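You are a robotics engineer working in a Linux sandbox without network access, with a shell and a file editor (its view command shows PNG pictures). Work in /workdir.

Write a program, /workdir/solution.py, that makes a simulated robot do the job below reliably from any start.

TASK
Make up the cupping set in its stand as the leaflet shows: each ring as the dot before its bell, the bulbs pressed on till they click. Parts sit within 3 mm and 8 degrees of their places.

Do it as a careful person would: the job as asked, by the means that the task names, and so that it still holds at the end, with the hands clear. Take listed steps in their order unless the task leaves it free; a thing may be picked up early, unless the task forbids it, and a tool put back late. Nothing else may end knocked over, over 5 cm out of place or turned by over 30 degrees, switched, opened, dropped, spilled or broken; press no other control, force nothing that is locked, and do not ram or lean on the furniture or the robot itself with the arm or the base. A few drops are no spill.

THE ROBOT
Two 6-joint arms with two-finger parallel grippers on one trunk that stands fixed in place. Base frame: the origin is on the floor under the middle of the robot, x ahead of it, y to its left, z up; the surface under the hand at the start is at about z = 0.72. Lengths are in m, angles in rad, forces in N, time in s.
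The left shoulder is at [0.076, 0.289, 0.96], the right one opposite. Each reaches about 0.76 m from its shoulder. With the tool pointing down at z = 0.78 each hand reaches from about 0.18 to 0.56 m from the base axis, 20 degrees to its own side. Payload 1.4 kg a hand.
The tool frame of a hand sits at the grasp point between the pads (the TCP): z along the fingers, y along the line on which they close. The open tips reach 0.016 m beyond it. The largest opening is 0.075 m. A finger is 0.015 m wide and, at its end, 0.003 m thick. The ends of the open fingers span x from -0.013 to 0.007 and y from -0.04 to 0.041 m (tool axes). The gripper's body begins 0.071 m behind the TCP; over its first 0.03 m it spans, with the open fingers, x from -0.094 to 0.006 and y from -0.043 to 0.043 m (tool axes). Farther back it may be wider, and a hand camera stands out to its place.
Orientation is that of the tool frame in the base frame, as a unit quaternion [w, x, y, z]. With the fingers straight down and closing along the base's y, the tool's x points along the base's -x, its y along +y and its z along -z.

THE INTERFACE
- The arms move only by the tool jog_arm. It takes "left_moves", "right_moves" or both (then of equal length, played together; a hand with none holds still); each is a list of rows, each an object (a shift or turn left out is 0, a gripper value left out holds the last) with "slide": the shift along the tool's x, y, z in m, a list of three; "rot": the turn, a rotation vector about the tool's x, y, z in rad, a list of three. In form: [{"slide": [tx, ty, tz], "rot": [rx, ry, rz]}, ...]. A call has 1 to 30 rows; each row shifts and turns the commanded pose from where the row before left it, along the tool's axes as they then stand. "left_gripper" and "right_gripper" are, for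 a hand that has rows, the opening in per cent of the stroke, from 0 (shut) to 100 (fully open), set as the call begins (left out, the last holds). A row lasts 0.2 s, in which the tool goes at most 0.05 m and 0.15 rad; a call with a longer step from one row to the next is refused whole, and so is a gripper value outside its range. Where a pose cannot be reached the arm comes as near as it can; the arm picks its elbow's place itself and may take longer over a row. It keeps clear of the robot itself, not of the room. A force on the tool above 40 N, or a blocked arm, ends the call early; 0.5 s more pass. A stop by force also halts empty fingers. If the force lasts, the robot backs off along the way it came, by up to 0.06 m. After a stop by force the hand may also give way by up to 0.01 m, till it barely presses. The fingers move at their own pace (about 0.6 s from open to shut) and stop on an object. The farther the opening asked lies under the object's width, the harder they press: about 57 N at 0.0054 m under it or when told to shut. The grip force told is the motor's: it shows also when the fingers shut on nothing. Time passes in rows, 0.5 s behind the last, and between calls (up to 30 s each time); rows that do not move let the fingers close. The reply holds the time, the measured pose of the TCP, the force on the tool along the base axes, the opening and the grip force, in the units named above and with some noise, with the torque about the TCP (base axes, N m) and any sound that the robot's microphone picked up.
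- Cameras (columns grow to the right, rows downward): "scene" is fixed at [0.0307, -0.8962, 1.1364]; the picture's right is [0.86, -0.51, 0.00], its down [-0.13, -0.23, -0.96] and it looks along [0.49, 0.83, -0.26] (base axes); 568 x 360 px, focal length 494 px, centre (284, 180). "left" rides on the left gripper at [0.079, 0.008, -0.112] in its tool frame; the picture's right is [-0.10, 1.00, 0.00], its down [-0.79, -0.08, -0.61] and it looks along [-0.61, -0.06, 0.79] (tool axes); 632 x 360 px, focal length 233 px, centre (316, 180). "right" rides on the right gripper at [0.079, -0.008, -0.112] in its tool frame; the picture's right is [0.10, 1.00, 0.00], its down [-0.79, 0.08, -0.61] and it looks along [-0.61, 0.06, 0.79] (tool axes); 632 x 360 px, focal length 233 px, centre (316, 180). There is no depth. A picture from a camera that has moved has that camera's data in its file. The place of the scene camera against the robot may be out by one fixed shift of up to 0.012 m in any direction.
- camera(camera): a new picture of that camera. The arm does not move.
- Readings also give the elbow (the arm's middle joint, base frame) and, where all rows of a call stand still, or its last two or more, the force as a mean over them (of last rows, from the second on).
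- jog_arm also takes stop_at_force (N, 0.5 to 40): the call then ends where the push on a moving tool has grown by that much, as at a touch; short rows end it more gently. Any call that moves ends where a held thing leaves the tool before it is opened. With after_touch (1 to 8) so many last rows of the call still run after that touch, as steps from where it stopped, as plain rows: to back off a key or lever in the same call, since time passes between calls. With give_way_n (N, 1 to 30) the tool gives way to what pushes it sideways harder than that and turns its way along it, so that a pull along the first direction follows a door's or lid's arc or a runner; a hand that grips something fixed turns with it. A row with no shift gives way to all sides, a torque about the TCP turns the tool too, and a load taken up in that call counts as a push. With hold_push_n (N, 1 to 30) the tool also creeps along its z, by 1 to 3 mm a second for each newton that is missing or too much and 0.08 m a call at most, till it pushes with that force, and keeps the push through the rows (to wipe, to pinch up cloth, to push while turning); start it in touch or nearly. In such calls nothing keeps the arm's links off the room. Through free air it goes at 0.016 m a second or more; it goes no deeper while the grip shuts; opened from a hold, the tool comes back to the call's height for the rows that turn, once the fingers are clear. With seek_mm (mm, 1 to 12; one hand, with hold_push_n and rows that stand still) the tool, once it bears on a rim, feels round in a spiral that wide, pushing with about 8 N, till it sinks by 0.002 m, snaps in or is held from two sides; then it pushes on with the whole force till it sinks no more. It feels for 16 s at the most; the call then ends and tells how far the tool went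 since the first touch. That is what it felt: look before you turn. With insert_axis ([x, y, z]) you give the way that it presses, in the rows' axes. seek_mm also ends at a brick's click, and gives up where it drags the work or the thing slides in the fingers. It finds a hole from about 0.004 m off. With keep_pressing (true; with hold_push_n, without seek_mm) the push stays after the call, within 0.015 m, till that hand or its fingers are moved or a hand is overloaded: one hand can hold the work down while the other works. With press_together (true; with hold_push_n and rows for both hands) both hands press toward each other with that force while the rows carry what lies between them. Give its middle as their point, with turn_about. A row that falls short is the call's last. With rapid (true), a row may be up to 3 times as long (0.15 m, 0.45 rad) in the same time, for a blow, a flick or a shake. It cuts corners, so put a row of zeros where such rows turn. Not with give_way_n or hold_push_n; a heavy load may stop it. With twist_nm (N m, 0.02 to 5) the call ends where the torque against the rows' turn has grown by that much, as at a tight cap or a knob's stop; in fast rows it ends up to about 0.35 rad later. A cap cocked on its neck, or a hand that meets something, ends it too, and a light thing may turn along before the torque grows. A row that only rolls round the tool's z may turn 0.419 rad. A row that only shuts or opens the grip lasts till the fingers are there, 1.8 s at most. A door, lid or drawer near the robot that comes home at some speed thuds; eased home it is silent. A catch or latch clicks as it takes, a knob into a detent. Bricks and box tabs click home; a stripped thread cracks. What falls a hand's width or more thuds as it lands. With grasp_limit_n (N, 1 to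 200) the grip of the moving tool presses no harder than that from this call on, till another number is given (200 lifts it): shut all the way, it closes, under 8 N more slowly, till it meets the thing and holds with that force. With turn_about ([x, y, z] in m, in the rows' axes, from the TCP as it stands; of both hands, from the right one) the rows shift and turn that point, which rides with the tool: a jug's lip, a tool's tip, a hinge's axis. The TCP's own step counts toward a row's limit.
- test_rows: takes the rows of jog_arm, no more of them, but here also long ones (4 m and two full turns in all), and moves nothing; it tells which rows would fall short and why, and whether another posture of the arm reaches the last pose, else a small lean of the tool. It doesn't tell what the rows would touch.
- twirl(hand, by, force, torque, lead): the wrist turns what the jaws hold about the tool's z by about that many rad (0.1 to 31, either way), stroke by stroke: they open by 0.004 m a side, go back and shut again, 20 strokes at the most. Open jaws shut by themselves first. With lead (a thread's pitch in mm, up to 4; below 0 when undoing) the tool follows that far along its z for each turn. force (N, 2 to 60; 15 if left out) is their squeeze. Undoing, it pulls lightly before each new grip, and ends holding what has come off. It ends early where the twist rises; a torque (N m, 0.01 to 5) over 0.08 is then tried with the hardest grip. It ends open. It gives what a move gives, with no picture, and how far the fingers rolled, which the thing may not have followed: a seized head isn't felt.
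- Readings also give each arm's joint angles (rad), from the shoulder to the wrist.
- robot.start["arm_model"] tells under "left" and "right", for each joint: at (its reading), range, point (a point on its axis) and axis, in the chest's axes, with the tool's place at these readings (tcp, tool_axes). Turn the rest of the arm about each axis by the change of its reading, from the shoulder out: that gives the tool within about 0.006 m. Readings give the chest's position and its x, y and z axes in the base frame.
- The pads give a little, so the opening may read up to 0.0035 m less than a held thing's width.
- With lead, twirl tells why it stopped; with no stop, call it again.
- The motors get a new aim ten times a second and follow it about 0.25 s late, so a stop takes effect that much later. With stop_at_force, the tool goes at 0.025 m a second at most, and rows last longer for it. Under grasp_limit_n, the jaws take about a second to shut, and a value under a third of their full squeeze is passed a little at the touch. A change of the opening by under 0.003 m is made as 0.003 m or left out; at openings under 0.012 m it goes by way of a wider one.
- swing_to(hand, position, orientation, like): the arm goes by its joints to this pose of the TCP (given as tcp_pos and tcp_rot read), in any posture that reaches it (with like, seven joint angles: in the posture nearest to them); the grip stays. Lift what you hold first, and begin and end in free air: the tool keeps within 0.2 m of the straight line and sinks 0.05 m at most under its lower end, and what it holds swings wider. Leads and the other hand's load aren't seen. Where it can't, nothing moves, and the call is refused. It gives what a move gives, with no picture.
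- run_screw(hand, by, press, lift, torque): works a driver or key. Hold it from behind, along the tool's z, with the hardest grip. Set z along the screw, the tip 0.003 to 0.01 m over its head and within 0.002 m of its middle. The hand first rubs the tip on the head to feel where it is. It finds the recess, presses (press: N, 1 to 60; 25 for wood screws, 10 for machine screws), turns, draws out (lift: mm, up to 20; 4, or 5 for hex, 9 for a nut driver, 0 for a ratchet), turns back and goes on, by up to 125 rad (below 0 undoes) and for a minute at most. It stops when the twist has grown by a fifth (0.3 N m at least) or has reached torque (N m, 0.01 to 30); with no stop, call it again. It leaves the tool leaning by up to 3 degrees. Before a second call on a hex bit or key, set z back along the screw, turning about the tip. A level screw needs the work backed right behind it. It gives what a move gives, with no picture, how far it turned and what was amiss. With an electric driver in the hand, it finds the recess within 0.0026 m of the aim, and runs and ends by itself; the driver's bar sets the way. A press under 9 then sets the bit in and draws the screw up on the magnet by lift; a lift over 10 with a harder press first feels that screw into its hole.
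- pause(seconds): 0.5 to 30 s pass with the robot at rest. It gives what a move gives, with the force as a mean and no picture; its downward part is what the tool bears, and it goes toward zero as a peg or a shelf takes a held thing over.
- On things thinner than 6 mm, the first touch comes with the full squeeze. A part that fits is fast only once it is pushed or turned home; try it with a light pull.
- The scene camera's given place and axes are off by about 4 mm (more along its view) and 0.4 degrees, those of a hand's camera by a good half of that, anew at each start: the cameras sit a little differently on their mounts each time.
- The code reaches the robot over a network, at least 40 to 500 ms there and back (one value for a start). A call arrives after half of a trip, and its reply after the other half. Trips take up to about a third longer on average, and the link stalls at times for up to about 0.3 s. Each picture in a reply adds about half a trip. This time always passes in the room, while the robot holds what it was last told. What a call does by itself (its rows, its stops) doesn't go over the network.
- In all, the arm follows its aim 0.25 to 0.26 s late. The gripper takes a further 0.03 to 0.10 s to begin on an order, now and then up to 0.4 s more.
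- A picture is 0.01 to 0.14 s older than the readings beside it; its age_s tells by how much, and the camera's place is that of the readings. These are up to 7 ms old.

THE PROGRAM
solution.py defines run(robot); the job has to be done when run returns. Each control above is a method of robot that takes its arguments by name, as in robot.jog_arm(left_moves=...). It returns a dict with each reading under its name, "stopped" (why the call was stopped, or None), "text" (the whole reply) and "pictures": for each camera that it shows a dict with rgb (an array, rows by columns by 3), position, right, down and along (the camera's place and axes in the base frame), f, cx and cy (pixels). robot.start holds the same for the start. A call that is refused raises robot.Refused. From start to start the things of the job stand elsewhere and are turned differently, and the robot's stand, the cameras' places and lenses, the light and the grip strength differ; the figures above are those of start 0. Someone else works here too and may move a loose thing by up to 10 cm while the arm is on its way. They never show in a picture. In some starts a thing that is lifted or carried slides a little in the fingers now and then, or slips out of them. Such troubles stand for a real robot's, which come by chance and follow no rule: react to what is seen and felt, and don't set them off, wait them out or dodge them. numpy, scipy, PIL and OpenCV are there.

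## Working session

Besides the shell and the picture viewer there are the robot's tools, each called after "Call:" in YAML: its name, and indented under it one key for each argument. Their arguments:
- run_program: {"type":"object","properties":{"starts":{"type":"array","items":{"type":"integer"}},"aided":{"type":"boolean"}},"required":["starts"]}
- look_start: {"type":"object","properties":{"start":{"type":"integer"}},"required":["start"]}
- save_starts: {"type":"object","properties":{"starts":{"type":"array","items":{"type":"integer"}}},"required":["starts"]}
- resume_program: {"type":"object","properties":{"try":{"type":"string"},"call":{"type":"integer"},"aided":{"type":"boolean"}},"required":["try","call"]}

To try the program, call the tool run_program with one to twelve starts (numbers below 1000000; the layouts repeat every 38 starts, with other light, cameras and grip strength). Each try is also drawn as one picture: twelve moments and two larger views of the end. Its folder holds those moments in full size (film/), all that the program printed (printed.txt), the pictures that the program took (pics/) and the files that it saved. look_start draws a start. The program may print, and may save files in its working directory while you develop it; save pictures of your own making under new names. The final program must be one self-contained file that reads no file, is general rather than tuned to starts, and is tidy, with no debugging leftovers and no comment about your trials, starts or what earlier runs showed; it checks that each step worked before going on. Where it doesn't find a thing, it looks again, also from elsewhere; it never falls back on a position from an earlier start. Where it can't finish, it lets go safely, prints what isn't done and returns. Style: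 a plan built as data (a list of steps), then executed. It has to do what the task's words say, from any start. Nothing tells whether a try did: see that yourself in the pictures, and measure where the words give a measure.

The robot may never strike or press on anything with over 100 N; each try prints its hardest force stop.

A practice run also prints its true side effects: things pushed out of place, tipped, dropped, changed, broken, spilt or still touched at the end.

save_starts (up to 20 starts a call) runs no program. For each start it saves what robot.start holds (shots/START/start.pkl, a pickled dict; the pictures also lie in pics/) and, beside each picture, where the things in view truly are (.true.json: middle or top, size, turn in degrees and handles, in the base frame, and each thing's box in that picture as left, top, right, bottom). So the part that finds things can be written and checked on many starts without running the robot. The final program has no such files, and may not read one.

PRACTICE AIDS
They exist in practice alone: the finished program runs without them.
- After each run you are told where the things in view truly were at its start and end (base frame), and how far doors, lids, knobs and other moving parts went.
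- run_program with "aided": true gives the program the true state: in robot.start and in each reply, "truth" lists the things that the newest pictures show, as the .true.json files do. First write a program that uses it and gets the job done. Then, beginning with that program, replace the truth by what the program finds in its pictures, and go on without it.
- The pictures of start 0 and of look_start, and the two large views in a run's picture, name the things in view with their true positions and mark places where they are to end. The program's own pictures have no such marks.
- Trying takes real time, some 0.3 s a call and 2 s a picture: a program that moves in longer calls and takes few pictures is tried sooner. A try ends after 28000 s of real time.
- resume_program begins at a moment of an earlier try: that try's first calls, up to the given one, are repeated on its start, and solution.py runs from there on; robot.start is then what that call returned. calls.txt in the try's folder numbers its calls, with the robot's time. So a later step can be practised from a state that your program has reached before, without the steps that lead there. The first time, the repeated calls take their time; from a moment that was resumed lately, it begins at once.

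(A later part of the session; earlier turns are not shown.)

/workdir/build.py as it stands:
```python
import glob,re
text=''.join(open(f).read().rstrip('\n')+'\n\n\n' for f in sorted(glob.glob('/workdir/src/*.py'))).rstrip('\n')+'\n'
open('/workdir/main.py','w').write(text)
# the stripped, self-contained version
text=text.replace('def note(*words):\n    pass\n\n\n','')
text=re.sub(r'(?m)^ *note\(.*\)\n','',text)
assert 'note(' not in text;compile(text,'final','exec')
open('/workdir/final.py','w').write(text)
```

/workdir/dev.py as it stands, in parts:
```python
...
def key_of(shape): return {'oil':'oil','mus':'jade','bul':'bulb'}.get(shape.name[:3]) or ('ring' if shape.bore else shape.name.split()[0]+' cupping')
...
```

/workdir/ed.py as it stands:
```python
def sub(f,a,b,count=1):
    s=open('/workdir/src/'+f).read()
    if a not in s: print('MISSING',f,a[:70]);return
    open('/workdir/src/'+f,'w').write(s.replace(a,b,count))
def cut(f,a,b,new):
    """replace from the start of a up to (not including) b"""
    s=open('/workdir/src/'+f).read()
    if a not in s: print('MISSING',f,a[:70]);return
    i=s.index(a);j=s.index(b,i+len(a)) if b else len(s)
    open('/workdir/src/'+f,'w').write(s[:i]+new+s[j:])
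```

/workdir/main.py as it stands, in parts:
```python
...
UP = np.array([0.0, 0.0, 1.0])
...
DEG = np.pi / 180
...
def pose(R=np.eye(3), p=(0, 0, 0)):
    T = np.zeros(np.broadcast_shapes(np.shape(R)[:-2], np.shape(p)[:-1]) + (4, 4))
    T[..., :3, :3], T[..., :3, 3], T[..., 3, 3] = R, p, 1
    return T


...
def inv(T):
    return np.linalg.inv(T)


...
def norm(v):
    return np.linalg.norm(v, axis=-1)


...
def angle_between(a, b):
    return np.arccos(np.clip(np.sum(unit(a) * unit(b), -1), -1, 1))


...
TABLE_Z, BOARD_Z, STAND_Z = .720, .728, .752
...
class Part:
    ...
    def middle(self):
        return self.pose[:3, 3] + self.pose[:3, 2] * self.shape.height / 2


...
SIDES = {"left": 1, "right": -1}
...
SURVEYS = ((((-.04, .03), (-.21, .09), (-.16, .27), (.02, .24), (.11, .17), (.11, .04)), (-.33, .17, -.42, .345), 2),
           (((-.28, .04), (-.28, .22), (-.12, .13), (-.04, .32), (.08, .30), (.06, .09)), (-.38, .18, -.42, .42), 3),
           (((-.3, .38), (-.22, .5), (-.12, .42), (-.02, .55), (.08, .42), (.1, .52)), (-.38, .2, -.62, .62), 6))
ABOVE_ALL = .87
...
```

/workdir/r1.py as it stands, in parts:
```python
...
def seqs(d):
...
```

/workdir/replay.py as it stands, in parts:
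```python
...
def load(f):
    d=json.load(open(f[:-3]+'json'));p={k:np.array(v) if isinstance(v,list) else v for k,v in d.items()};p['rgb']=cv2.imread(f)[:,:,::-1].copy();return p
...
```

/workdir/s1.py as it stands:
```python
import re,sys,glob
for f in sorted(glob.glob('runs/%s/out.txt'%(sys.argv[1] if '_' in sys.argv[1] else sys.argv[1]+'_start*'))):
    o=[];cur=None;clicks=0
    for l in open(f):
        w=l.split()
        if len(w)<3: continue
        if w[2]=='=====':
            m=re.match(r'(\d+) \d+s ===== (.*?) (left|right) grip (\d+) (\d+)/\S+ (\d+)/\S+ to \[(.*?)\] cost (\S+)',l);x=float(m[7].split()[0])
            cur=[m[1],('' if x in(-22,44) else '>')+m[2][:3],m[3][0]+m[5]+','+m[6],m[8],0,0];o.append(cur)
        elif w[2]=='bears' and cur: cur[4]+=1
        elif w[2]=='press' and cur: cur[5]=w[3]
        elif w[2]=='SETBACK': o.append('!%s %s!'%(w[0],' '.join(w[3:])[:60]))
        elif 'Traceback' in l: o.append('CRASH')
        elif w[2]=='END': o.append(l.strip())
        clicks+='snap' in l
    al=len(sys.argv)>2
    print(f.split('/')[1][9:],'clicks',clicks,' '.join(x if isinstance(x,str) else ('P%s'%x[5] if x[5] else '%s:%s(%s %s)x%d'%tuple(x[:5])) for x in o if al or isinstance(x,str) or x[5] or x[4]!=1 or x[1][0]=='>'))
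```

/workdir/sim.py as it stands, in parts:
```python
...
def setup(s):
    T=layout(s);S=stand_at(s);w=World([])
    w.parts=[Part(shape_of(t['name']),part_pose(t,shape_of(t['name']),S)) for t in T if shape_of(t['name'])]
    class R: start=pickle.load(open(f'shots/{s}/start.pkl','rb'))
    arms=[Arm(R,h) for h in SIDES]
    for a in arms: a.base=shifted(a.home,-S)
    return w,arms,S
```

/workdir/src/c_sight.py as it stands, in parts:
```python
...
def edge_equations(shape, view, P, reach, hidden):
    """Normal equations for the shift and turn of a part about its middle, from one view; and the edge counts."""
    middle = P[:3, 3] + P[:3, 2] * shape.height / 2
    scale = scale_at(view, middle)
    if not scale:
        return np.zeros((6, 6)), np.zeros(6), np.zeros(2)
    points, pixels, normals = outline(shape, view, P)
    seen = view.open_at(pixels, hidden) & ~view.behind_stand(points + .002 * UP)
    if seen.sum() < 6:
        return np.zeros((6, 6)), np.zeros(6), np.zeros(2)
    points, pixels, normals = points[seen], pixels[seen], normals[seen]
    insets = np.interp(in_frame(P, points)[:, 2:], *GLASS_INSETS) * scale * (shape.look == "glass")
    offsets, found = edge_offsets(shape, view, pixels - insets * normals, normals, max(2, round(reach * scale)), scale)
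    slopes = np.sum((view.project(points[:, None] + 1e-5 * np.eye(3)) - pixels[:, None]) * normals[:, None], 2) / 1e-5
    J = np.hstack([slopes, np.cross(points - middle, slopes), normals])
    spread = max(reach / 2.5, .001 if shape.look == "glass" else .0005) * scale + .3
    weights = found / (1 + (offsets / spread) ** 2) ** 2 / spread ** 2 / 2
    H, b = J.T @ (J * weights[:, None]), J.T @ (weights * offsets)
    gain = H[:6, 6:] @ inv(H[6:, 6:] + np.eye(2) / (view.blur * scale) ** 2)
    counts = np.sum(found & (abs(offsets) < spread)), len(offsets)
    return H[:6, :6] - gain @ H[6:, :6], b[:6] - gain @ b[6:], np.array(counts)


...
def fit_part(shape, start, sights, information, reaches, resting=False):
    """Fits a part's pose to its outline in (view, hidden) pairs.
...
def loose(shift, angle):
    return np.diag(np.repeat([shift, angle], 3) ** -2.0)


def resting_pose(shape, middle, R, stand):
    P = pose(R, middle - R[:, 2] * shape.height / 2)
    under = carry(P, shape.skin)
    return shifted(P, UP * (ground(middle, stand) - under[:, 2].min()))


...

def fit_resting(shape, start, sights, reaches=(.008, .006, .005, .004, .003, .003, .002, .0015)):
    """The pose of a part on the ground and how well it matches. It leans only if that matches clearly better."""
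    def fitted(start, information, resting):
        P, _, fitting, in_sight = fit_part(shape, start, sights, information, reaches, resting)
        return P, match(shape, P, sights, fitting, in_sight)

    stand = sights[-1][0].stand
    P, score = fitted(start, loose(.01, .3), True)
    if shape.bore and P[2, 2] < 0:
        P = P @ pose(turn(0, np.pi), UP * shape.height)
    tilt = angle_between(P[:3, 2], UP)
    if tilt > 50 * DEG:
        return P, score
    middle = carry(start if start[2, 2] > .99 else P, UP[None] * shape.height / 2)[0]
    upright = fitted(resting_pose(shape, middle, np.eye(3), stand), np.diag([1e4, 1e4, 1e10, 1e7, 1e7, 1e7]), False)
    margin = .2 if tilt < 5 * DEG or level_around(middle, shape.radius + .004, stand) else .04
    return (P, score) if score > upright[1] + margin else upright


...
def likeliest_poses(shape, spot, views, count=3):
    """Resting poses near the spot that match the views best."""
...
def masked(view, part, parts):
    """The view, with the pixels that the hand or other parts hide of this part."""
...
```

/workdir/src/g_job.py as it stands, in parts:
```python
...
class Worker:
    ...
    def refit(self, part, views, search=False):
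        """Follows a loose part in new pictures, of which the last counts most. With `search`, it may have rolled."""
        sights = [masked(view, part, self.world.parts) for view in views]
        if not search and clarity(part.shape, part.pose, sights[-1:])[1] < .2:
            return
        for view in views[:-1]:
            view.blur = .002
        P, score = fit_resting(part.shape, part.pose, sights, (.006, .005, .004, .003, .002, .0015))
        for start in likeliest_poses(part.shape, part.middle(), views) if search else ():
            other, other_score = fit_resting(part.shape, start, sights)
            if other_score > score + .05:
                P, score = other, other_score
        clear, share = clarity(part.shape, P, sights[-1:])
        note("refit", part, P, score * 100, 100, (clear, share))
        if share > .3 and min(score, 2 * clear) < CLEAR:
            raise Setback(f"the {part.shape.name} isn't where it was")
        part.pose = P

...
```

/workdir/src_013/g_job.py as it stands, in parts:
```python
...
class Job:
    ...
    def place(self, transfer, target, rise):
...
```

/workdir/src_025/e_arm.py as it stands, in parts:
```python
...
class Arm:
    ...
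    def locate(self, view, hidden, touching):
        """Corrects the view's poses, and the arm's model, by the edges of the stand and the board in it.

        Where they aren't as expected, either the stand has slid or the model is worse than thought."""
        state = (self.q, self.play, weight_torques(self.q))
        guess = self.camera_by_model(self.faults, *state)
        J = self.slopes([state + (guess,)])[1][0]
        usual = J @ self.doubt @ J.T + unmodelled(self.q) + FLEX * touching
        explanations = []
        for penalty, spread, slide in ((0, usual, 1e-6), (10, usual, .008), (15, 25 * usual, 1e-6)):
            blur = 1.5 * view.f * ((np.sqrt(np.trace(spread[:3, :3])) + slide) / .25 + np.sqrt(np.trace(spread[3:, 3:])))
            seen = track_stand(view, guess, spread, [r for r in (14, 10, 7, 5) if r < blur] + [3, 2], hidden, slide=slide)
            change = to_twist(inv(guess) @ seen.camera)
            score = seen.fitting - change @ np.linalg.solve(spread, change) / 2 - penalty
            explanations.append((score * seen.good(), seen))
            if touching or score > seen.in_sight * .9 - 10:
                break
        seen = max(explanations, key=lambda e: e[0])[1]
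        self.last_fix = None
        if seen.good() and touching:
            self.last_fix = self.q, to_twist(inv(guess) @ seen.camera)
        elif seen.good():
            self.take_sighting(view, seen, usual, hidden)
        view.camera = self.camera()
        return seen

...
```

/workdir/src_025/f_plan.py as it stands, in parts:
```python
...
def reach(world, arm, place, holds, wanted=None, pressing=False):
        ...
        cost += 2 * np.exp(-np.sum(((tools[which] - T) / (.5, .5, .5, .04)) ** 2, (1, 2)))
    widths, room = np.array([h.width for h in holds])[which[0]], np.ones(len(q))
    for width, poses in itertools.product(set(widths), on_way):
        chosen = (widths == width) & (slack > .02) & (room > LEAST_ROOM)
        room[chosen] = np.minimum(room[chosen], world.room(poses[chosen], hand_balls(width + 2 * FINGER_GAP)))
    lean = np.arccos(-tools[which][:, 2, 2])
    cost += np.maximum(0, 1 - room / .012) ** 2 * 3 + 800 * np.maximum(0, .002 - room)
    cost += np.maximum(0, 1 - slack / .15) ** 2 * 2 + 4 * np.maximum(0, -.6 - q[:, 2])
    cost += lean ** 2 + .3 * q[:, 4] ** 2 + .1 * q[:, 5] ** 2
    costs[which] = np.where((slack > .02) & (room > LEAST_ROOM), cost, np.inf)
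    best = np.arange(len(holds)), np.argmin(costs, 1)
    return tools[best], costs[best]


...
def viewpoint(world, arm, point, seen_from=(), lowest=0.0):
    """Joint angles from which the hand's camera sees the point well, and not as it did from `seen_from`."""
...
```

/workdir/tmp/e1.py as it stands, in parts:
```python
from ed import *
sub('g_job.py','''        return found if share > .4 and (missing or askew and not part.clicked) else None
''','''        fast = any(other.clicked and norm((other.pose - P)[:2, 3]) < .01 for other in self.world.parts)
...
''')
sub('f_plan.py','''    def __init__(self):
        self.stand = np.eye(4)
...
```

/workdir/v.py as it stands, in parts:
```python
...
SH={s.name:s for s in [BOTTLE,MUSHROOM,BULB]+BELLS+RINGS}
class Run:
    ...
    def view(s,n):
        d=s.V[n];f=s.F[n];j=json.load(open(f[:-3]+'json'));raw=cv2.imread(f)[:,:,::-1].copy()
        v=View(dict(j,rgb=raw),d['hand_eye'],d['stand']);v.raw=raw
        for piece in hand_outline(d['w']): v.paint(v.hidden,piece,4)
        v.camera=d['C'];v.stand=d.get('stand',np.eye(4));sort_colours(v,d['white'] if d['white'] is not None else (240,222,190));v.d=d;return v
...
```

```bash
cd /workdir && cat > tmp/e.py <<'EOF'
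from ed import *
sub('c_sight.py','''    J = np.hstack([slopes, np.cross(points - middle, slopes), normals])
''','''    J = np.c_[slopes, np.cross(points - middle, slopes), normals, np.ones(len(points))]
''')
sub('c_sight.py','''inv(H[6:, 6:] + np.eye(2) / (view.blur * scale) ** 2)''','''inv(H[6:, 6:] + np.diag((np.array([view.blur, view.blur, .0005]) * scale) ** -2))''')
sub('c_sight.py','def fit_resting(shape, start, sights, reaches=(.008, .006, .005, .004, .003, .003, .002, .0015)):','def fit_resting(shape, start, sights, reaches=(.008, .006, .005, .004, .003, .003, .002, .0015), doubt=.01):')
sub('c_sight.py','fitted(start, loose(.01, .3), True)','fitted(start, loose(doubt, .3), True)')
sub('c_sight.py','''    upright = fitted(resting_pose(shape, middle, np.eye(3), stand), np.diag([1e4, 1e4, 1e10, 1e7, 1e7, 1e7]), False)
''','''    sliding = np.diag([doubt ** -2, doubt ** -2, 1e10, 1e7, 1e7, 1e7])
    upright = fitted(resting_pose(shape, middle, np.eye(3), stand), sliding, False)
''')
sub('g_job.py','(.006, .005, .004, .003, .002, .0015))\n        for start','(.006, .005, .004, .003, .002, .0015), .01 if search else .0015)\n        for start')
EOF
PYTHONPATH=. python tmp/e.py && python build.py && time python r1.py 025_start{2,4,13,24,35,18,31}
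```

```text
bell 37 first [-0.2 -0.  -0.   0.1] [1.4 0.7 1.6 2.6] last [-0.4  0.1 -0.1  0.2] [1.2 0.9 1.5 1.9]
bottle 7 first [ 0.3  0.6 -0.   0. ] [0.9 0.4 0.  0. ] last [ 0.2  0.4 -0.   0. ] [0.9 0.2 0.  0. ]
bulb 34 first [ 0.1  0.2  0.7 -0.2] [0.5 0.5 0.3 1.4] last [-0.1  0.2  0.6 -0.3] [0.6 0.6 0.2 1.2]
mushroom 10 first [-0.1 -0.4 -0.   0. ] [0.6 0.6 0.  0. ] last [-0.1 -0.  -0.   0. ] [0.7 0.4 0.  0. ]
ring 29 first [-0.1  0.3  0.   0.1] [0.4 0.5 0.2 1.2] last [-0.1  0.3 -0.  -0.2] [0.4 0.5 0.  0.9]
('025_start18', 152, 'bell') [ 0.6  0.9 -1.  -7. ] [ 1.1  0.6 -1.  -7. ]
('025_start31', 252, 'bell') [-7.  -2.8 -8.7 -7.3] [-5.8 -3.9 -9.  -0.7]
real	0m21.932s
user	0m38.286s
sys	0m0.480s
```

```bash
cd /workdir && for s in .000001 .00025; do sed -i "s/view.blur, view.blur, [.0-9]*\]/view.blur, view.blur, $s]/" src/c_sight.py; python build.py; echo $s; python r1.py 025_start{2,4,13,24,35,18,31}; done; grep -n "^2[345][0-9] " runs/025_start31/out.txt | cut -c1-150 | head -20; grep "stock large" runs/025_start31/out.txt
```

```text
.000001
bell 37 first [-0.1  0.   0.2  0.4] [0.8 0.5 0.6 1.7] last [-0.4  0.2  0.2  0.3] [0.9 0.5 0.5 1.4]
bottle 7 first [ 0.1  0.6 -0.   0. ] [0.9 0.4 0.  0. ] last [-0.1  0.4 -0.   0. ] [1.  0.2 0.  0. ]
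bulb 34 first [ 0.1  0.2  0.5 -0.3] [0.5 0.5 0.4 1.6] last [-0.3  0.3  0.3 -0.4] [0.7 0.5 0.4 1.4]
mushroom 10 first [-0.4 -0.4 -0.   0. ] [0.7 0.6 0.  0. ] last [-0.9 -0.  -0.   0. ] [1.3 0.5 0.  0. ]
ring 29 first [-0.1  0.3  0.2  0.9] [0.5 0.6 0.9 5.2] last [-0.1  0.3  0.2  1. ] [0.6 0.6 0.9 5.2]
('025_start2', 66, 'bell') [-0.9 -0.1 -0.   0. ] [-2.5  1.8  0.   0. ]
('025_start13', 154, 'mushroom') [-1.1  0.3 -0.   0. ] [-3.1 -0.2 -0.   0. ]
('025_start24', 311, 'ring') [ 1.9 -0.5  5.2 28.5] [ 1.9 -0.5  5.2 28.5]
.00025
bell 37 first [-0.1  0.   0.2  0.4] [0.8 0.5 0.6 1.8] last [-0.3  0.2  0.2  0.3] [0.8 0.5 0.4 1.4]
bottle 7 first [ 0.2  0.6 -0.   0. ] [0.9 0.4 0.  0. ] last [-0.   0.4 -0.   0. ] [0.9 0.3 0.  0. ]
bulb 34 first [-0.1  0.2  0.6  1.4] [1.3 0.5 0.4 9.1] last [-0.4  0.3  0.4  1.2] [1.3 0.5 0.2 8.5]
mushroom 10 first [-0.2 -0.4 -0.   0. ] [0.6 0.6 0.  0. ] last [-0.3 -0.  -0.   0. ] [0.8 0.5 0.  0. ]
ring 29 first [-0.1  0.3  0.2  0.9] [0.5 0.6 1.  5.3] last [-0.1  0.3  0.2  0.9] [0.5 0.6 1.  5.3]
('025_start13', 885, 'bulb') [-7.1  0.3 -0.4 52.9] [-7.3 -0.   0.2 49.7]
('025_start24', 311, 'ring') [ 2.  -0.5  5.3 29. ] [ 2.  -0.5  5.3 29. ]
102:232 504s   landed [-3.5  1.4  1.1]
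103:234 509s   drawn [ 0.2 -0.2  6.1]
104:238 515s   pushed [ 0.9 -0.4  0. ]
105:238 515s   bears [ 0.9 -0.4  0. ]
106:243 524s placed tiny bell at [-25.3 108.9  55.8] t0 err [-0.3  0.9  0.8] true t0 47/47 0.52 0.7 
107:243 524s ===== large bell right grip 15 20/-21 20/-33 to [-22. -96.] cost 1.0 cpu 77
108:246 538s refit large bell at [   7.2 -262.2   37. ] t15 err [-0.8 -0.2  0. ] true t15 43/100 0.40 1.0 
109:249 545s refit large bell at [   7.2 -262.2   36.9] t15 err [-0.8 -0.2 -0.1] true t15 50/100 0.45 1.0 
110:252 549s refit large bell at [   7.  -262.2   36.9] t15 err [-1.  -0.2 -0.1] true t15 54/100 0.48 1.0 
111:253 551s at [-0.6  0.5 -0.6]
112:254 554s shut 0.0531 0.054 34.0 [ 4.4  1.7 26.5] [-19.4   0.2 -53.9]
113:255 554s held large bell at [   6.1 -263.7   36.7] t15 err [-0.9 -0.7 -0.3] true t14 0/0 0.42 0.7 hand [-6.   0.  -2.7] [-19.4   0.2 -53.9]
114:257 557s held large bell at [   2.8 -265.5   67.6] t15 err [-0.2 -1.5  0.6] true t14 0/0 0.40 0.7 hand [-6.   0.  -2.7] [-19.4   0.2 -53.9]
115:259 561s held large bell at [-24.2 -94.6  97.9] t1 err [ 0.8 -0.6 -0.1] true t1 0/0 0.47 0.7 hand [-6.   0.  -2.7] [-19.4   0.2 -53.9]
30 96s   stock large bell at [   7.8 -261.8   36.6] t15 err [-0.2 -0.8 -0.4] true t16 0.65
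```

```bash
cd /workdir && sed -i "s/view.blur, view.blur, [.0-9]*\]/view.blur, view.blur, .0003]/" src/c_sight.py; python build.py; cat > r2.py <<'EOF'
from r1 import *
def test(d):
    R,S=seqs(d);res=[]
    for name,ms,P0 in S:
        w=R.V[ms[0]];parts=[Part(SH[n],P,pl) for n,P,pl in w['parts'] if P is not None];sh=SH[name]
        part=min((p for p in parts if p.shape is sh),key=lambda p:norm(p.pose[:3,3]-P0[:3,3]))
        v=R.view(ms[0]);sights=[masked(v,part,parts)]
        t=min([t for t in w['truth'] if dev.key_of(sh) in t['name'] and 'centre' in t],key=lambda t:norm(t['centre']-R.S-part.middle()))
        E=lambda P:(norm(Part(sh,P).middle()+R.S-t['centre'])*1000,angle_between(P[:3,2],UP)/DEG-t['tilt'])
        o=[fit_resting(sh,part.pose,sights,(.006, .005, .004, .003, .002, .0015),db) for db in (.002,.01)]
        o+=[max([fit_resting(sh,s,sights) for s in likeliest_poses(sh,part.middle(),[v])],key=lambda a:a[1])]
        es=[E(P) for P,s in o];e0=E(part.pose)
        if max(e[0] for e in es[:2]+[e0])>2.5 or max(abs(e[1]) for e in es[:2]+[e0])>6 or o[2][1]>o[0][1]-.02 and (es[2][0]>3 or abs(es[2][1])>8):
            res.append('%s:%d %s before %.0f/%.0f '%(d,ms[0],name,*e0)+' | '.join('%.0f/%.0f %.2f'%(*e,s) for e,(P,s) in zip(es,o)))
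    return res
from multiprocessing import Pool
print('\n'.join(sum(Pool(2).map(test,sys.argv[1:]),[])))
EOF
python r2.py 025_start{2,4,13,24,35,18,31}
```

```text
025_start2:241 small bell before 5/0 4/0 0.31 | 2/0 0.54 | 2/0 0.56
025_start2:583 bulb before 2/-2 1/-1 0.76 | 1/-0 0.76 | 2/20 0.79
025_start2:686 bulb before 4/10 1/5 0.81 | 1/2 0.81 | 1/-1 0.83
025_start4:138 mushroom before 9/0 9/0 0.03 | 8/0 0.05 | 1/0 0.70
025_start4:246 tiny bell before 2/-10 2/-5 0.59 | 2/-4 0.59 | 1/-3 0.59
025_start4:625 bulb before 1/11 1/0 0.81 | 1/-0 0.83 | 1/-1 0.81
025_start4:658 bulb before 1/1 1/-7 0.75 | 1/4 0.74 | 1/0 0.76
025_start4:686 bulb before 6/-0 1/1 0.80 | 1/-1 0.81 | 1/-2 0.82
025_start13:33 tiny bell before 0/1 1/1 0.59 | 3/7 0.57 | 2/3 0.60
025_start13:879 bulb before 1/0 1/0 0.69 | 1/0 0.67 | 8/56 0.71
025_start24:273 tiny bell before 4/1 2/0 0.55 | 1/2 0.53 | 0/1 0.55
025_start24:311 yellow ring before 1/0 0/0 0.74 | 0/0 0.73 | 6/29 0.78
025_start24:601 bulb before 1/-1 1/-1 0.81 | 1/-1 0.82 | 2/17 0.82
025_start35:261 tiny bell before 4/-2 3/-2 0.43 | 0/2 0.57 | 0/1 0.56
025_start18:146 tiny bell before 0/-1 1/-1 0.44 | 1/-7 0.42 | 2/-7 0.42
025_start31:246 large bell before 1/-0 1/0 0.46 | 1/1 0.43 | 13/-9 0.48
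025_start31:756 bulb before 3/-1 1/-1 0.79 | 1/-1 0.81 | 1/-2 0.83
```

```bash
cd /workdir && cat > tmp/e.py <<'EOF'
from ed import *
sub('c_sight.py','view.blur, view.blur, .0003]','view.blur, view.blur, .0004]')
sub('g_job.py','''        P, score = fit_resting(part.shape, part.pose, sights, (.006, .005, .004, .003, .002, .0015), .01 if search else .0015)
''','''        P, score = fit_resting(part.shape, part.pose, sights, .004 if search else .0015)
''')
sub('g_job.py','if other_score > score + .05:','if other_score > score + .12:')
cut('c_sight.py','def fit_resting(','        return P, match','''def fit_resting(shape, start, sights, doubt=.01):
    """The pose of a part on the ground and how well it matches. It leans only if that matches clearly better."""
    reaches = (.008, .006, .005, .004, .003, .003, .002, .0015)[doubt < .008:]

    def fitted(start, information, resting):
        P, _, fitting, in_sight = fit_part(shape, start, sights, information, reaches, resting)
''')
# 4 grazing views
sub('e_arm.py','''        for penalty, spread, slide in ((0, usual, 1e-6), (10, usual, .008), (15, 25 * usual, 1e-6)):
            blur = 1.5 * view.f * ((np.sqrt(np.trace(spread[:3, :3])) + slide) / .25 + np.sqrt(np.trace(spread[3:, 3:])))
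''','''        cases = [(0, usual, 1e-6), (10, usual, .008), (15, 25 * usual, 1e-6)]
        for penalty, spread, slide in cases if guess[2, 3] > STAND_Z + GRAZING else cases[::2]:
            blur = 1.5 * view.f * ((np.sqrt(np.trace(spread[:3, :3])) + slide) / .25 + np.sqrt(np.trace(spread[3:, 3:])))
''')
sub('e_arm.py','''FLEX = ''','''GRAZING = .06  # from less than this height over the stand, its top can't be seen well
FLEX = ''')
sub('f_plan.py','''    cost += lean ** 2 + .3''','''    if place.depth and not pressing:
        cost += 80 * np.maximum(0, STAND_Z + GRAZING - (tools[which] @ arm.hand_eye)[:, 2, 3])
    cost += lean ** 2 + .3''')
EOF
PYTHONPATH=. python tmp/e.py && python build.py && python r1.py 025_start{2,4,13,24,35,18,31}; cat > tmp/t.py <<'EOF'
import pickle,glob,numpy as np
# camera height against fit quality and stand jumps
rows=[]
for d in sorted(glob.glob('runs/025_start*')):
    c,V,N,S=pickle.load(open(d+'/log.pkl','rb'))
    for a,v in zip(V,V[1:]):
        T=[t for t in v['truth'] if t['name']=='cupping stand' and 'centre' in t]
        j=np.linalg.norm(v['stand'][:2,3]-a['stand'][:2,3])
        if T and j>1e-4:
            e=lambda X:np.linalg.norm((X[:3,3]+S-T[0]['centre'])[:2])*1000
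            print(d[14:],v['n'],'z %.0f'%((v['C'][2,3]-.752)*1000),'err %.1f -> %.1f'%(e(a['stand']),e(v['stand'])),v['counts'],end='; ')
EOF
python tmp/t.py
```

```text
bell 37 first [-0.1 -0.   0.1  0.3] [0.7 0.5 0.2 1.1] last [-0.3  0.2  0.1  0.2] [0.8 0.5 0.2 0.9]
bottle 7 first [ 0.2  0.5 -0.   0. ] [0.9 0.4 0.  0. ] last [ 0.1  0.4 -0.   0. ] [0.8 0.3 0.  0. ]
bulb 34 first [ 0.1  0.2  0.6 -0. ] [0.5 0.5 0.3 1.4] last [-0.2  0.3  0.5 -0.2] [0.6 0.6 0.1 1.2]
mushroom 10 first [-0.1 -0.4 -0.   0. ] [0.5 0.6 0.  0. ] last [-0.1 -0.  -0.   0. ] [0.7 0.5 0.  0. ]
ring 29 first [-0.1  0.3 -0.  -0.1] [0.3 0.5 0.1 0.5] last [-0.1  0.3  0.  -0.1] [0.4 0.6 0.  0.6]
13 7 z 263 err 0.0 -> 2.5 (158, 187); 13 11 z 228 err 2.5 -> 3.2 (113, 137); 13 26 z 229 err 0.5 -> 0.6 (91, 114); 13 50 z 227 err 3.5 -> 0.4 (250, 299); 13 56 z 229 err 0.4 -> 2.8 (103, 121); 13 69 z 227 err 0.3 -> 0.7 (90, 104); 13 101 z 123 err 0.4 -> 0.8 (178, 203); 13 105 z 90 err 0.8 -> 1.4 (60, 66); 13 121 z 45 err 1.4 -> 1.7 (61, 70); 13 145 z 63 err 2.5 -> 1.0 (61, 83); 13 154 z 25 err 1.0 -> 0.9 (37, 48); 13 162 z 68 err 0.9 -> 1.5 (122, 157); 13 263 z 245 err 0.8 -> 0.4 (280, 322); 13 265 z 245 err 0.4 -> 2.4 (159, 176); 13 282 z 229 err 0.3 -> 2.6 (98, 107); 13 292 z 102 err 1.1 -> 0.6 (180, 207); 13 303 z 127 err 0.6 -> 0.7 (147, 209); 13 324 z 158 err 0.7 -> 0.9 (147, 175); 13 395 z 101 err 0.9 -> 1.1 (66, 68); 13 398 z 60 err 1.1 -> 2.1 (73, 81); 13 409 z 76 err 2.1 -> 1.4 (122, 164); 13 447 z 164 err 1.4 -> 0.5 (93, 136); 13 471 z 113 err 0.5 -> 2.0 (63, 68); 13 485 z 205 err 2.0 -> 0.6 (96, 132); 13 527 z 219 err 0.6 -> 1.0 (106, 146); 13 565 z 136 err 1.0 -> 0.5 (73, 82); 13 583 z 194 err 0.5 -> 0.7 (101, 125); 13 627 z 195 err 0.7 -> 1.9 (75, 123); 13 636 z 205 err 1.9 -> 2.2 (90, 132); 13 663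 z 161 err 2.2 -> 0.5 (153, 181); 13 680 z 194 err 0.5 -> 0.8 (175, 222); 13 859 z 230 err 0.8 -> 2.9 (104, 107); 13 866 z 245 err 1.1 -> 0.5 (217, 242); 13 876 z 229 err 3.1 -> 0.8 (132, 137); 13 893 z 194 err 0.8 -> 0.4 (166, 204); 13 923 z 130 err 0.4 -> 2.0 (89, 112); 13 955 z 249 err 2.0 -> 0.5 (96, 138); 13 992 z 201 err 0.5 -> 0.6 (160, 195); 13 1033 z 171 err 0.6 -> 1.4 (115, 138); 13 1050 z 197 err 1.4 -> 0.5 (179, 205); 16 13 z 194 err 1.8 -> 0.8 (174, 210); 16 77 z 229 err 0.8 -> 0.9 (197, 235); 16 88 z 196 err 2.6 -> 0.7 (223, 263); 16 126 z 117 err 2.4 -> 0.9 (60, 68); 16 129 z 158 err 0.9 -> 0.6 (106, 118); 16 135 z 79 err 0.6 -> 1.5 (98, 115); 16 140 z 107 err 1.5 -> 1.2 (143, 158); 16 142 z 138 err 1.2 -> 0.5 (133, 160); 16 206 z 43 err 0.7 -> 4.3 (66, 68); 16 208 z 67 err 4.3 -> 0.5 (71, 71); 16 211 z 89 err 0.5 -> 1.0 (116, 174); 16 235 z 99 err 1.0 -> 0.5 (84, 96); 16 296 z 196 err 3.7 -> 0.2 (155, 171); 16 316 z 248 err 0.2 -> 0.7 (237, 267); 16 394 z 195 err 2.6 -> 0.2 (158, 170); 16 408 z 196 err 2.1 -> 0.3 (148, 168); 16 434 z 229 err 0.8 -> 3.0 (77, 88); 16 464 z 197 err 2.2 -> 0.3 (145, 162); 16 520 z 196 err 3.3 -> 0.2 (157, 171); 18 11 z 228 err 0.0 -> 0.9 (119, 148); 18 18 z 290 err 0.5 -> 0.3 (369, 407); 18 64 z 99 err 2.2 -> 0.7 (92, 109); 18 80 z 81 err 0.7 -> 0.9 (138, 160); 18 83 z 43 err 0.9 -> 1.0 (83, 153); 18 159 z 135 err 0.7 -> 0.5 (194, 225); 18 212 z 128 err 0.7 -> 0.4 (153, 194); 18 239 z 38 err 0.4 -> 1.2 (87, 115); 18 259 z 136 err 0.4 -> 0.4 (105, 129); 18 262 z 112 err 0.4 -> 1.4 (140, 149); 18 272 z 184 err 1.4 -> 0.6 (204, 230); 18 301 z 135 err 0.6 -> 1.2 (77, 77); 18 414 z 242 err 1.2 -> 1.4 (111, 152); 18 482 z 203 err 1.4 -> 0.4 (181, 219); 18 501 z 121 err 0.4 -> 0.8 (187, 207); 18 531 z 164 err 0.8 -> 1.3 (72, 86); 18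 584 z 260 err 1.3 -> 0.4 (124, 160); 18 587 z 236 err 0.4 -> 1.4 (119, 147); 18 614 z 193 err 1.4 -> 0.5 (182, 201); 18 663 z 157 err 0.5 -> 0.7 (126, 147); 18 680 z 176 err 0.7 -> 1.0 (114, 125); 18 696 z 244 err 1.0 -> 0.5 (211, 227); 2 22 z 261 err 0.0 -> 1.1 (169, 202); 2 26 z 227 err 1.1 -> 3.9 (114, 137); 2 60 z 117 err 0.1 -> 1.2 (138, 154); 2 63 z 44 err 1.2 -> 3.7 (90, 118); 2 71 z 31 err 3.7 -> 4.8 (96, 129); 2 87 z 28 err 4.8 -> 3.0 (108, 156); 2 126 z 130 err 2.4 -> 0.4 (114, 123); 2 138 z 42 err 0.4 -> 10.5 (83, 112); 2 140 z 70 err 10.5 -> 0.3 (99, 132); 2 164 z 82 err 1.3 -> 0.5 (96, 117); 2 171 z 126 err 0.5 -> 1.1 (176, 215); 2 205 z 161 err 1.1 -> 1.0 (188, 215); 2 218 z 151 err 1.0 -> 0.7 (180, 222); 2 254 z 141 err 0.9 -> 1.0 (175, 211); 2 277 z 145 err 1.0 -> 0.7 (122, 138); 2 283 z 63 err 0.7 -> 1.4 (50, 74); 2 286 z 58 err 1.4 -> 2.1 (37, 65); 2 288 z 90 err 2.1 -> 1.4 (79, 102); 2 290 z 123 err 1.4 -> 0.3 (137, 162); 2 309 z 115 err 0.3 -> 0.7 (145, 169); 2 405 z 228 err 0.7 -> 0.6 (93, 130); 2 462 z 199 err 0.6 -> 2.3 (88, 134); 2 486 z 199 err 2.3 -> 2.3 (93, 126); 2 513 z 160 err 2.3 -> 0.8 (153, 182); 2 546 z 195 err 0.8 -> 0.1 (188, 214); 2 627 z 130 err 0.1 -> 0.2 (55, 71); 2 711 z 70 err 2.6 -> 1.5 (66, 77); 2 794 z 200 err 1.5 -> 0.7 (183, 204); 2 833 z 197 err 0.7 -> 0.5 (142, 185); 2 887 z 91 err 0.5 -> 1.7 (161, 198); 24 13 z 195 err 0.0 -> 1.4 (123, 137); 24 15 z 196 err 1.4 -> 0.4 (262, 344); 24 30 z 202 err 0.1 -> 0.4 (237, 274); 24 107 z 39 err 0.4 -> 2.3 (49, 68); 24 127 z 73 err 2.3 -> 0.5 (69, 75); 24 162 z 60 err 1.8 -> 1.8 (71, 83); 24 183 z 113 err 1.4 -> 0.6 (148, 194); 24 215 z 129 err 0.6 -> 1.0 (179, 215); 24 269 z 113 err 0.4 -> 0.2 (153, 172); 24 288 z 186 err 0.2 -> 1.4 (94, 156); 24 317 z 248 err 1.4 -> 0.2 (202, 237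); 24 330 z 263 err 0.2 -> 0.3 (215, 244); 24 400 z 133 err 0.3 -> 1.4 (84, 98); 24 416 z 196 err 1.4 -> 0.3 (126, 181); 24 422 z 140 err 0.3 -> 1.8 (56, 62); 24 433 z 218 err 1.8 -> 1.7 (123, 162); 24 453 z 139 err 1.7 -> 1.6 (69, 73); 24 466 z 181 err 1.6 -> 0.0 (186, 221); 24 469 z 166 err 0.0 -> 0.2 (199, 225); 24 587 z 232 err 0.2 -> 1.4 (105, 140); 24 615 z 97 err 0.8 -> 1.6 (64, 88); 24 626 z 74 err 1.6 -> 0.4 (110, 133); 24 712 z 167 err 0.4 -> 0.3 (143, 169); 31 30 z 199 err 0.0 -> 0.4 (219, 271); 31 84 z 51 err 0.4 -> 1.2 (38, 53); 31 105 z 92 err 2.5 -> 3.3 (57, 68); 31 116 z 18 err 3.3 -> 4.7 (28, 42); 31 123 z 32 err 4.7 -> 6.8 (40, 75); 31 172 z 29 err 6.8 -> 8.2 (41, 72); 31 189 z 38 err 8.2 -> 2.7 (110, 141); 31 209 z 151 err 0.5 -> 0.4 (203, 227); 31 294 z 96 err 0.4 -> 1.2 (97, 102); 31 296 z 129 err 1.2 -> 0.5 (119, 145); 31 469 z 147 err 0.5 -> 0.5 (160, 185); 31 493 z 70 err 0.5 -> 0.8 (64, 72); 31 497 z 179 err 0.8 -> 0.6 (206, 230); 31 603 z 162 err 1.2 -> 0.2 (156, 180); 31 701 z 264 err 1.5 -> 1.6 (112, 163); 31 788 z 195 err 1.0 -> 0.4 (177, 208); 31 794 z 146 err 0.4 -> 1.1 (102, 128); 31 811 z 195 err 1.1 -> 0.2 (150, 185); 31 853 z 143 err 0.2 -> 2.0 (99, 120); 31 870 z 225 err 2.0 -> 0.5 (181, 203); 35 66 z 125 err 0.5 -> 1.0 (72, 84); 35 106 z 94 err 2.4 -> 1.7 (58, 62); 35 124 z 103 err 1.7 -> 0.5 (138, 165); 35 127 z 65 err 0.5 -> 0.5 (121, 165); 35 240 z 90 err 0.6 -> 0.8 (131, 176); 35 258 z 84 err 0.8 -> 0.4 (126, 166); 35 279 z 191 err 0.4 -> 1.1 (110, 161); 35 296 z 185 err 1.1 -> 0.5 (103, 153); 35 323 z 192 err 0.5 -> 0.9 (126, 160); 35 365 z 186 err 0.9 -> 2.3 (93, 142); 35 443 z 197 err 1.0 -> 1.0 (135, 156); 35 466 z 194 err 1.0 -> 0.5 (136, 160); 35 469 z 160 err 0.5 -> 0.8 (150, 183); 35 482 z 217 err 0.8 -> 0.3 (178, 198); 35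 514 z 211 err 0.3 -> 0.2 (179, 200); 35 711 z 228 err 0.9 -> 1.2 (142, 170); 35 927 z 245 err 1.2 -> 0.3 (209, 226); 35 938 z 227 err 0.9 -> 1.2 (142, 170); 35 941 z 228 err 1.2 -> 0.7 (189, 225); 35 1000 z 141 err 1.7 -> 1.0 (71, 75); 35 1073 z 213 err 1.0 -> 0.3 (177, 220); 35 1117 z 245 err 0.3 -> 0.4 (201, 223); 4 30 z 229 err 0.3 -> 0.6 (214, 263); 4 38 z 30 err 0.6 -> 2.9 (49, 80); 4 43 z 55 err 2.9 -> 1.4 (62, 84); 4 114 z 60 err 1.4 -> 1.3 (98, 135); 4 135 z 92 err 1.3 -> 0.6 (97, 104); 4 138 z 157 err 0.6 -> 0.5 (127, 142); 4 151 z 109 err 0.5 -> 0.5 (193, 214); 4 153 z 141 err 0.5 -> 0.7 (145, 177); 4 246 z 104 err 1.1 -> 0.6 (70, 84); 4 341 z 231 err 1.0 -> 1.7 (99, 140); 4 425 z 204 err 1.0 -> 1.0 (112, 158); 4 446 z 196 err 1.0 -> 0.3 (116, 146); 4 537 z 170 err 0.3 -> 0.9 (197, 221); 4 602 z 128 err 0.9 -> 2.4 (51, 61); 4 609 z 140 err 2.4 -> 1.1 (124, 139); 4 661 z 113 err 0.9 -> 0.8 (134, 146); 4 675 z 73 err 0.8 -> 1.0 (55, 65); 4 689 z 163 err 1.0 -> 0.2 (56, 64); 4 704 z 141 err 0.2 -> 0.8 (87, 102); 4 793 z 199 err 0.8 -> 0.7 (158, 175); 
```

```bash
cd /workdir; (OMP_NUM_THREADS=1 python p1.py 13v 2v 4v > tmp/pa.txt & OMP_NUM_THREADS=1 python p1.py 16v 31v 35v > tmp/pb.txt; wait); cat tmp/pa.txt tmp/pb.txt; python s1.py 025 all | cut -c1-420
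```

```text
13 14 126s >mus:r54,54(4.3) >tin:l6,1(1.1) >sma:l50,50(1.8) oil:r54,54(2.5) mus:r29,29(0.8) lar:r10,10(0.8) sma:r25,25(1.1) med:r40,40(2.9) tin:r54,50(4.9) yel:l14,14(2.7) blu:r10,10(3.1) pur:r0,0(3.2) gre:r25,25(3.7) bul:r14,14(0.4) bul:l29,45(1.2) bul:l20,54(1.3) bul:r29,45(1.5) Pbul:r14,14(0.3) Pbul:r19,19(0.4) Pbul:r25,25(1.4) Pbul:l25,25(0.7)
2 14 126s >sma:l45,45(3.0) >med:r54,54(3.4) oil:r54,54(2.3) mus:l40,40(1.5) tin:l14,14(0.9) lar:r19,19(1.0) sma:l19,19(1.0) med:l25,25(1.2) yel:l0,0(1.8) gre:l10,10(2.9) pur:r10,10(3.8) blu:r29,29(5.0) bul:l25,25(0.6) bul:l29,45(1.2) bul:l29,45(1.4) bul:r41,35(1.6) Pbul:r25,25(0.5) Pbul:l14,14(0.3) Pbul:l19,19(0.4) Pbul:l25,25(1.3)
4 14 96s >mus:r50,50(2.1) >sma:l50,50(2.6) oil:r45,45(1.7) mus:r25,25(0.6) lar:r10,10(0.8) sma:r19,19(1.0) med:r35,35(1.7) tin:l55,40(4.6) blu:r15,14(2.9) gre:r10,10(2.9) pur:r0,0(3.1) yel:r25,25(3.3) bul:r10,10(0.3) bul:l29,45(1.1) bul:l24,50(1.3) bul:r37,45(2.7) Pbul:r10,10(0.3) Pbul:r14,14(0.3) Pbul:r19,19(0.4) Pbul:r25,25(1.8)
16 14 121s >mus:l40,40(1.2) >sma:r54,54(4.4) oil:r45,45(1.7) mus:r25,25(0.6) lar:r10,10(0.8) sma:r19,19(1.0) med:r40,40(3.2) >bul:l10,10(0.3) tin:l53,50(6.2) blu:r0,0(2.8) gre:r10,10(2.9) pur:r0,0(3.1) yel:l25,25(3.4) bul:r14,14(0.4) bul:l16,59(1.4) bul:r33,80(3.8) >bul:l15,15(0.4) bul:r25,50(1.3) Pbul:r10,10(0.3) Pbul:r14,14(0.3) Pbul:r19,19(0.4) Pbul:r25,25(1.8)
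31 14 112s >med:l54,54(3.5) oil:r54,54(2.3) mus:l40,40(2.3) tin:l14,14(0.9) lar:r12,19(1.0) med:l25,25(1.1) sma:l25,25(1.2) yel:l0,0(1.8) gre:l10,10(2.9) pur:r19,19(4.0) blu:r25,25(4.9) bul:l25,50(1.2) bul:l25,50(1.2) bul:l43,29(1.5) bul:r29,45(2.2) Pbul:r25,25(0.5) Pbul:l14,14(0.3) Pbul:l19,19(0.4) Pbul:l25,25(1.3)
35 14 84s >tin:l3,6(2.1) oil:r45,45(1.7) mus:r40,40(1.2) lar:r0,0(0.8) med:r29,29(1.6) sma:l35,35(2.6) tin:l58,45(3.9) yel:l0,0(1.8) gre:r0,0(2.6) blu:r0,0(2.7) pur:r0,0(2.9) bul:r4,4(0.3) bul:l25,50(1.8) bul:r31,54(2.1) >bul:l15,15(0.4) bul:r30,45(1.2) Pbul:r4,4(0.2) Pbul:r10,10(0.3) Pbul:l14,14(0.3) Pbul:l19,19(0.4)
13 clicks 4 30:>tin(l0,0 0.4)x0 !45 stopped in row 5 (left hand): the held thing left the tool; ! 73:>tin(l9,9 0.5)x1 102:oil(r55,55 2.3)x1 146:mus(r55,55 3.8)x6 !241 the mushroom doesn't go in! 286:mus(r30,30 0.8)x1 322:lar(r10,10 0.8)x1 356:med(r40,40 2.1)x1 392:sma(l45,45 2.5)x1 427:tin(l58,45 3.3)x1 463:yel(l10,10 2.4)x2 509:blu(r5,5 3.0)x3 563:pur(r0,0 3.1)x1 596:gre(r15,15 3.4)x4 660:bul(r10,10 0.3)x1 693:bul(l
16 clicks 0 30:>mus(l40,40 1.2)x1 59:>sma(r55,55 4.0)x0 !62 the small bell has been moved! 90:oil(r45,45 1.5)x1 127:mus(r25,25 0.6)x1 161:lar(r5,5 0.8)x1 195:med(r40,40 2.3)x1 232:sma(l40,40 2.6)x1 266:>tin(l7,7 1.2)x0 !282 stopped in row 7 (left hand): the held thing left the tool; ! !312 the tiny bell can't be reached! !340 the tiny bell can't be reached! !368 the tiny bell can't be reached! !396 the tiny bell can'
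18 clicks 4 30:oil(r40,40 1.3)x1 65:mus(r50,50 1.8)x1 107:lar(r10,10 0.8)x1 143:tin(l15,20 0.9)x1 179:med(r20,20 1.0)x1 213:sma(l45,45 2.6)x1 257:yel(l20,20 2.7)x2 298:blu(r5,5 3.0)x2 337:pur(r0,0 3.1)x4 398:gre(r20,20 3.6)x5 466:bul(r15,15 0.4)x1 496:bul(r20,20 0.5)x1 526:bul(r29,45 1.2)x2 567:bul(l40,35 1.5)x2 P20 P14 P17 P17 700 1205s END cpu 158
2 clicks 4 30:>sma(l45,45 3.2)x1 57:>med(r50,50 3.0)x1 88:oil(r55,55 2.1)x1 123:mus(l45,45 1.5)x1 165:lar(r15,15 0.9)x1 202:tin(l15,15 0.9)x1 239:sma(l20,20 1.0)x1 274:med(r25,25 1.1)x1 310:yel(l0,0 1.8)x6 389:gre(l10,10 2.9)x3 441:pur(r5,5 3.3)x2 487:blu(r30,30 5.1)x1 530:bul(r20,20 0.5)x3 580:bul(l27,45 1.2)x1 614:bul(l34,40 1.4)x5 683:bul(r27,60 2.0)x9 P14 P23 P17 P17 888 1577s END cpu 196
24 clicks 4 30:>tin(l6,9 0.6)x1 59:>sma(l45,45 2.0)x1 87:oil(r65,65 2.8)x1 124:mus(l55,55 3.2)x1 163:sma(l10,10 0.9)x1 199:lar(r25,25 1.1)x1 235:med(r30,30 1.7)x1 270:tin(l56,50 4.1)x1 309:yel(l0,0 1.7)x0 311:yel(l18,10 1.5)x0 !313 the yellow ring has been moved! 340:yel(l0,0 1.8)x3 387:gre(l0,0 2.2)x1 417:blu(l5,5 3.0)x1 450:pur(r20,20 4.7)x1 484:bul(l20,20 0.5)x2 535:bul(l29,45 1.2)x1 568:bul(l38,35 1.4)x1 597:bul(
31 clicks 4 30:>med(r55,55 4.1)x1 65:oil(r60,60 2.4)x1 102:mus(l55,55 2.5)x5 207:tin(l15,15 0.9)x1 243:lar(r20,20 1.0)x1 280:med(l25,25 1.1)x1 317:sma(l25,25 1.2)x1 354:yel(l0,0 2.1)x1 389:gre(l20,20 3.1)x7 481:pur(r20,20 4.2)x8 587:blu(r30,30 4.9)x1 618:bul(l26,50 1.2)x1 653:bul(l33,45 1.3)x1 684:bul(r40,35 2.3)x2 725:>bul(r17,17 0.5)x1 754:bul(r19,55 1.5)x1 P17 P17 P17 P17 874 1730s END cpu 193
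35 clicks 4 31:>tin(l2,2 0.6)x1 63:oil(r50,50 1.8)x1 104:mus(r40,40 1.2)x1 147:lar(r5,5 0.8)x1 183:med(r35,35 1.7)x1 221:sma(l40,40 2.1)x1 259:tin(l57,45 3.1)x1 297:yel(l0,0 1.8)x1 335:gre(r5,5 2.6)x4 394:blu(r0,0 2.7)x1 425:pur(r0,0 2.9)x2 467:bul(r10,10 0.3)x1 495:bul(l6,70 2.4)x2 533:bul(r21,75 2.8)x13 !677 the bulb doesn't go in! 724:bul(r17,75 3.1)x2 765:bul(r21,75 3.2)x13 !905 the bulb doesn't go in! 951:>bul(r
4 clicks 4 30:>mus(r50,50 2.2)x1 59:>tin(l7,11 0.8)x1 95:oil(r45,45 1.7)x1 136:mus(r25,25 0.6)x0 138:mus(r25,25 0.6)x1 173:lar(r10,10 0.8)x1 209:med(r35,35 1.7)x1 244:tin(r54,40 2.7)x1 289:sma(l50,50 3.3)x1 323:gre(r10,10 2.8)x1 359:blu(r24,5 2.8)x4 426:pur(r0,0 3.1)x7 521:yel(l25,25 3.3)x2 562:bul(r10,10 0.3)x1 593:bul(l30,45 1.3)x1 623:bul(l17,70 2.1)x1 654:>bul(r24,21 1.1)x1 684:bul(r30,45 1.2)x8 P20 P17 P14 P17 8
```

```bash
cd /workdir && sed -i 's/cost += 80 \* np.maximum(0, STAND_Z/cost += 50 * np.maximum(0, STAND_Z/' src/f_plan.py && python build.py && cat > tmp/t.py <<'EOF'
import sys;sys.path.insert(0,'/workdir')
from sim import *
for s in (16,24,9,0):
    w,arms,S=setup(s)
    print(s,S,[[''.join('x' if viewpoint(w,a,np.array([x,y*SIDES[a.side],BOARD_Z]),(),ABOVE_ALL) is not None else '-' for x,y in pts) for pts,_,_ in SURVEYS] for a in arms])
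EOF
python tmp/t.py; cp solution_wrapper.py solution.py
```

```text
16 [ 0.56 -0.11  0.  ] [['xxxxxx', 'xxxxxx', 'xxxxxx'], ['xxxxxx', 'xxxxxx', 'xxxxxx']]
24 [0.56 0.09 0.  ] [['xxxxxx', 'xxxxxx', 'xxxxxx'], ['xxxxxx', 'xxxxxx', 'xxxxxx']]
9 [ 0.51 -0.11  0.  ] [['xxxxxx', 'xxxxxx', 'xxxxxx'], ['xxxxxx', 'xxxxxx', 'xxxxxx']]
0 [ 0.51 -0.06  0.  ] [['xxxxxx', 'xxxxxx', 'xxxxxx'], ['xxxxxx', 'xxxxxx', 'xxxxxx']]
```

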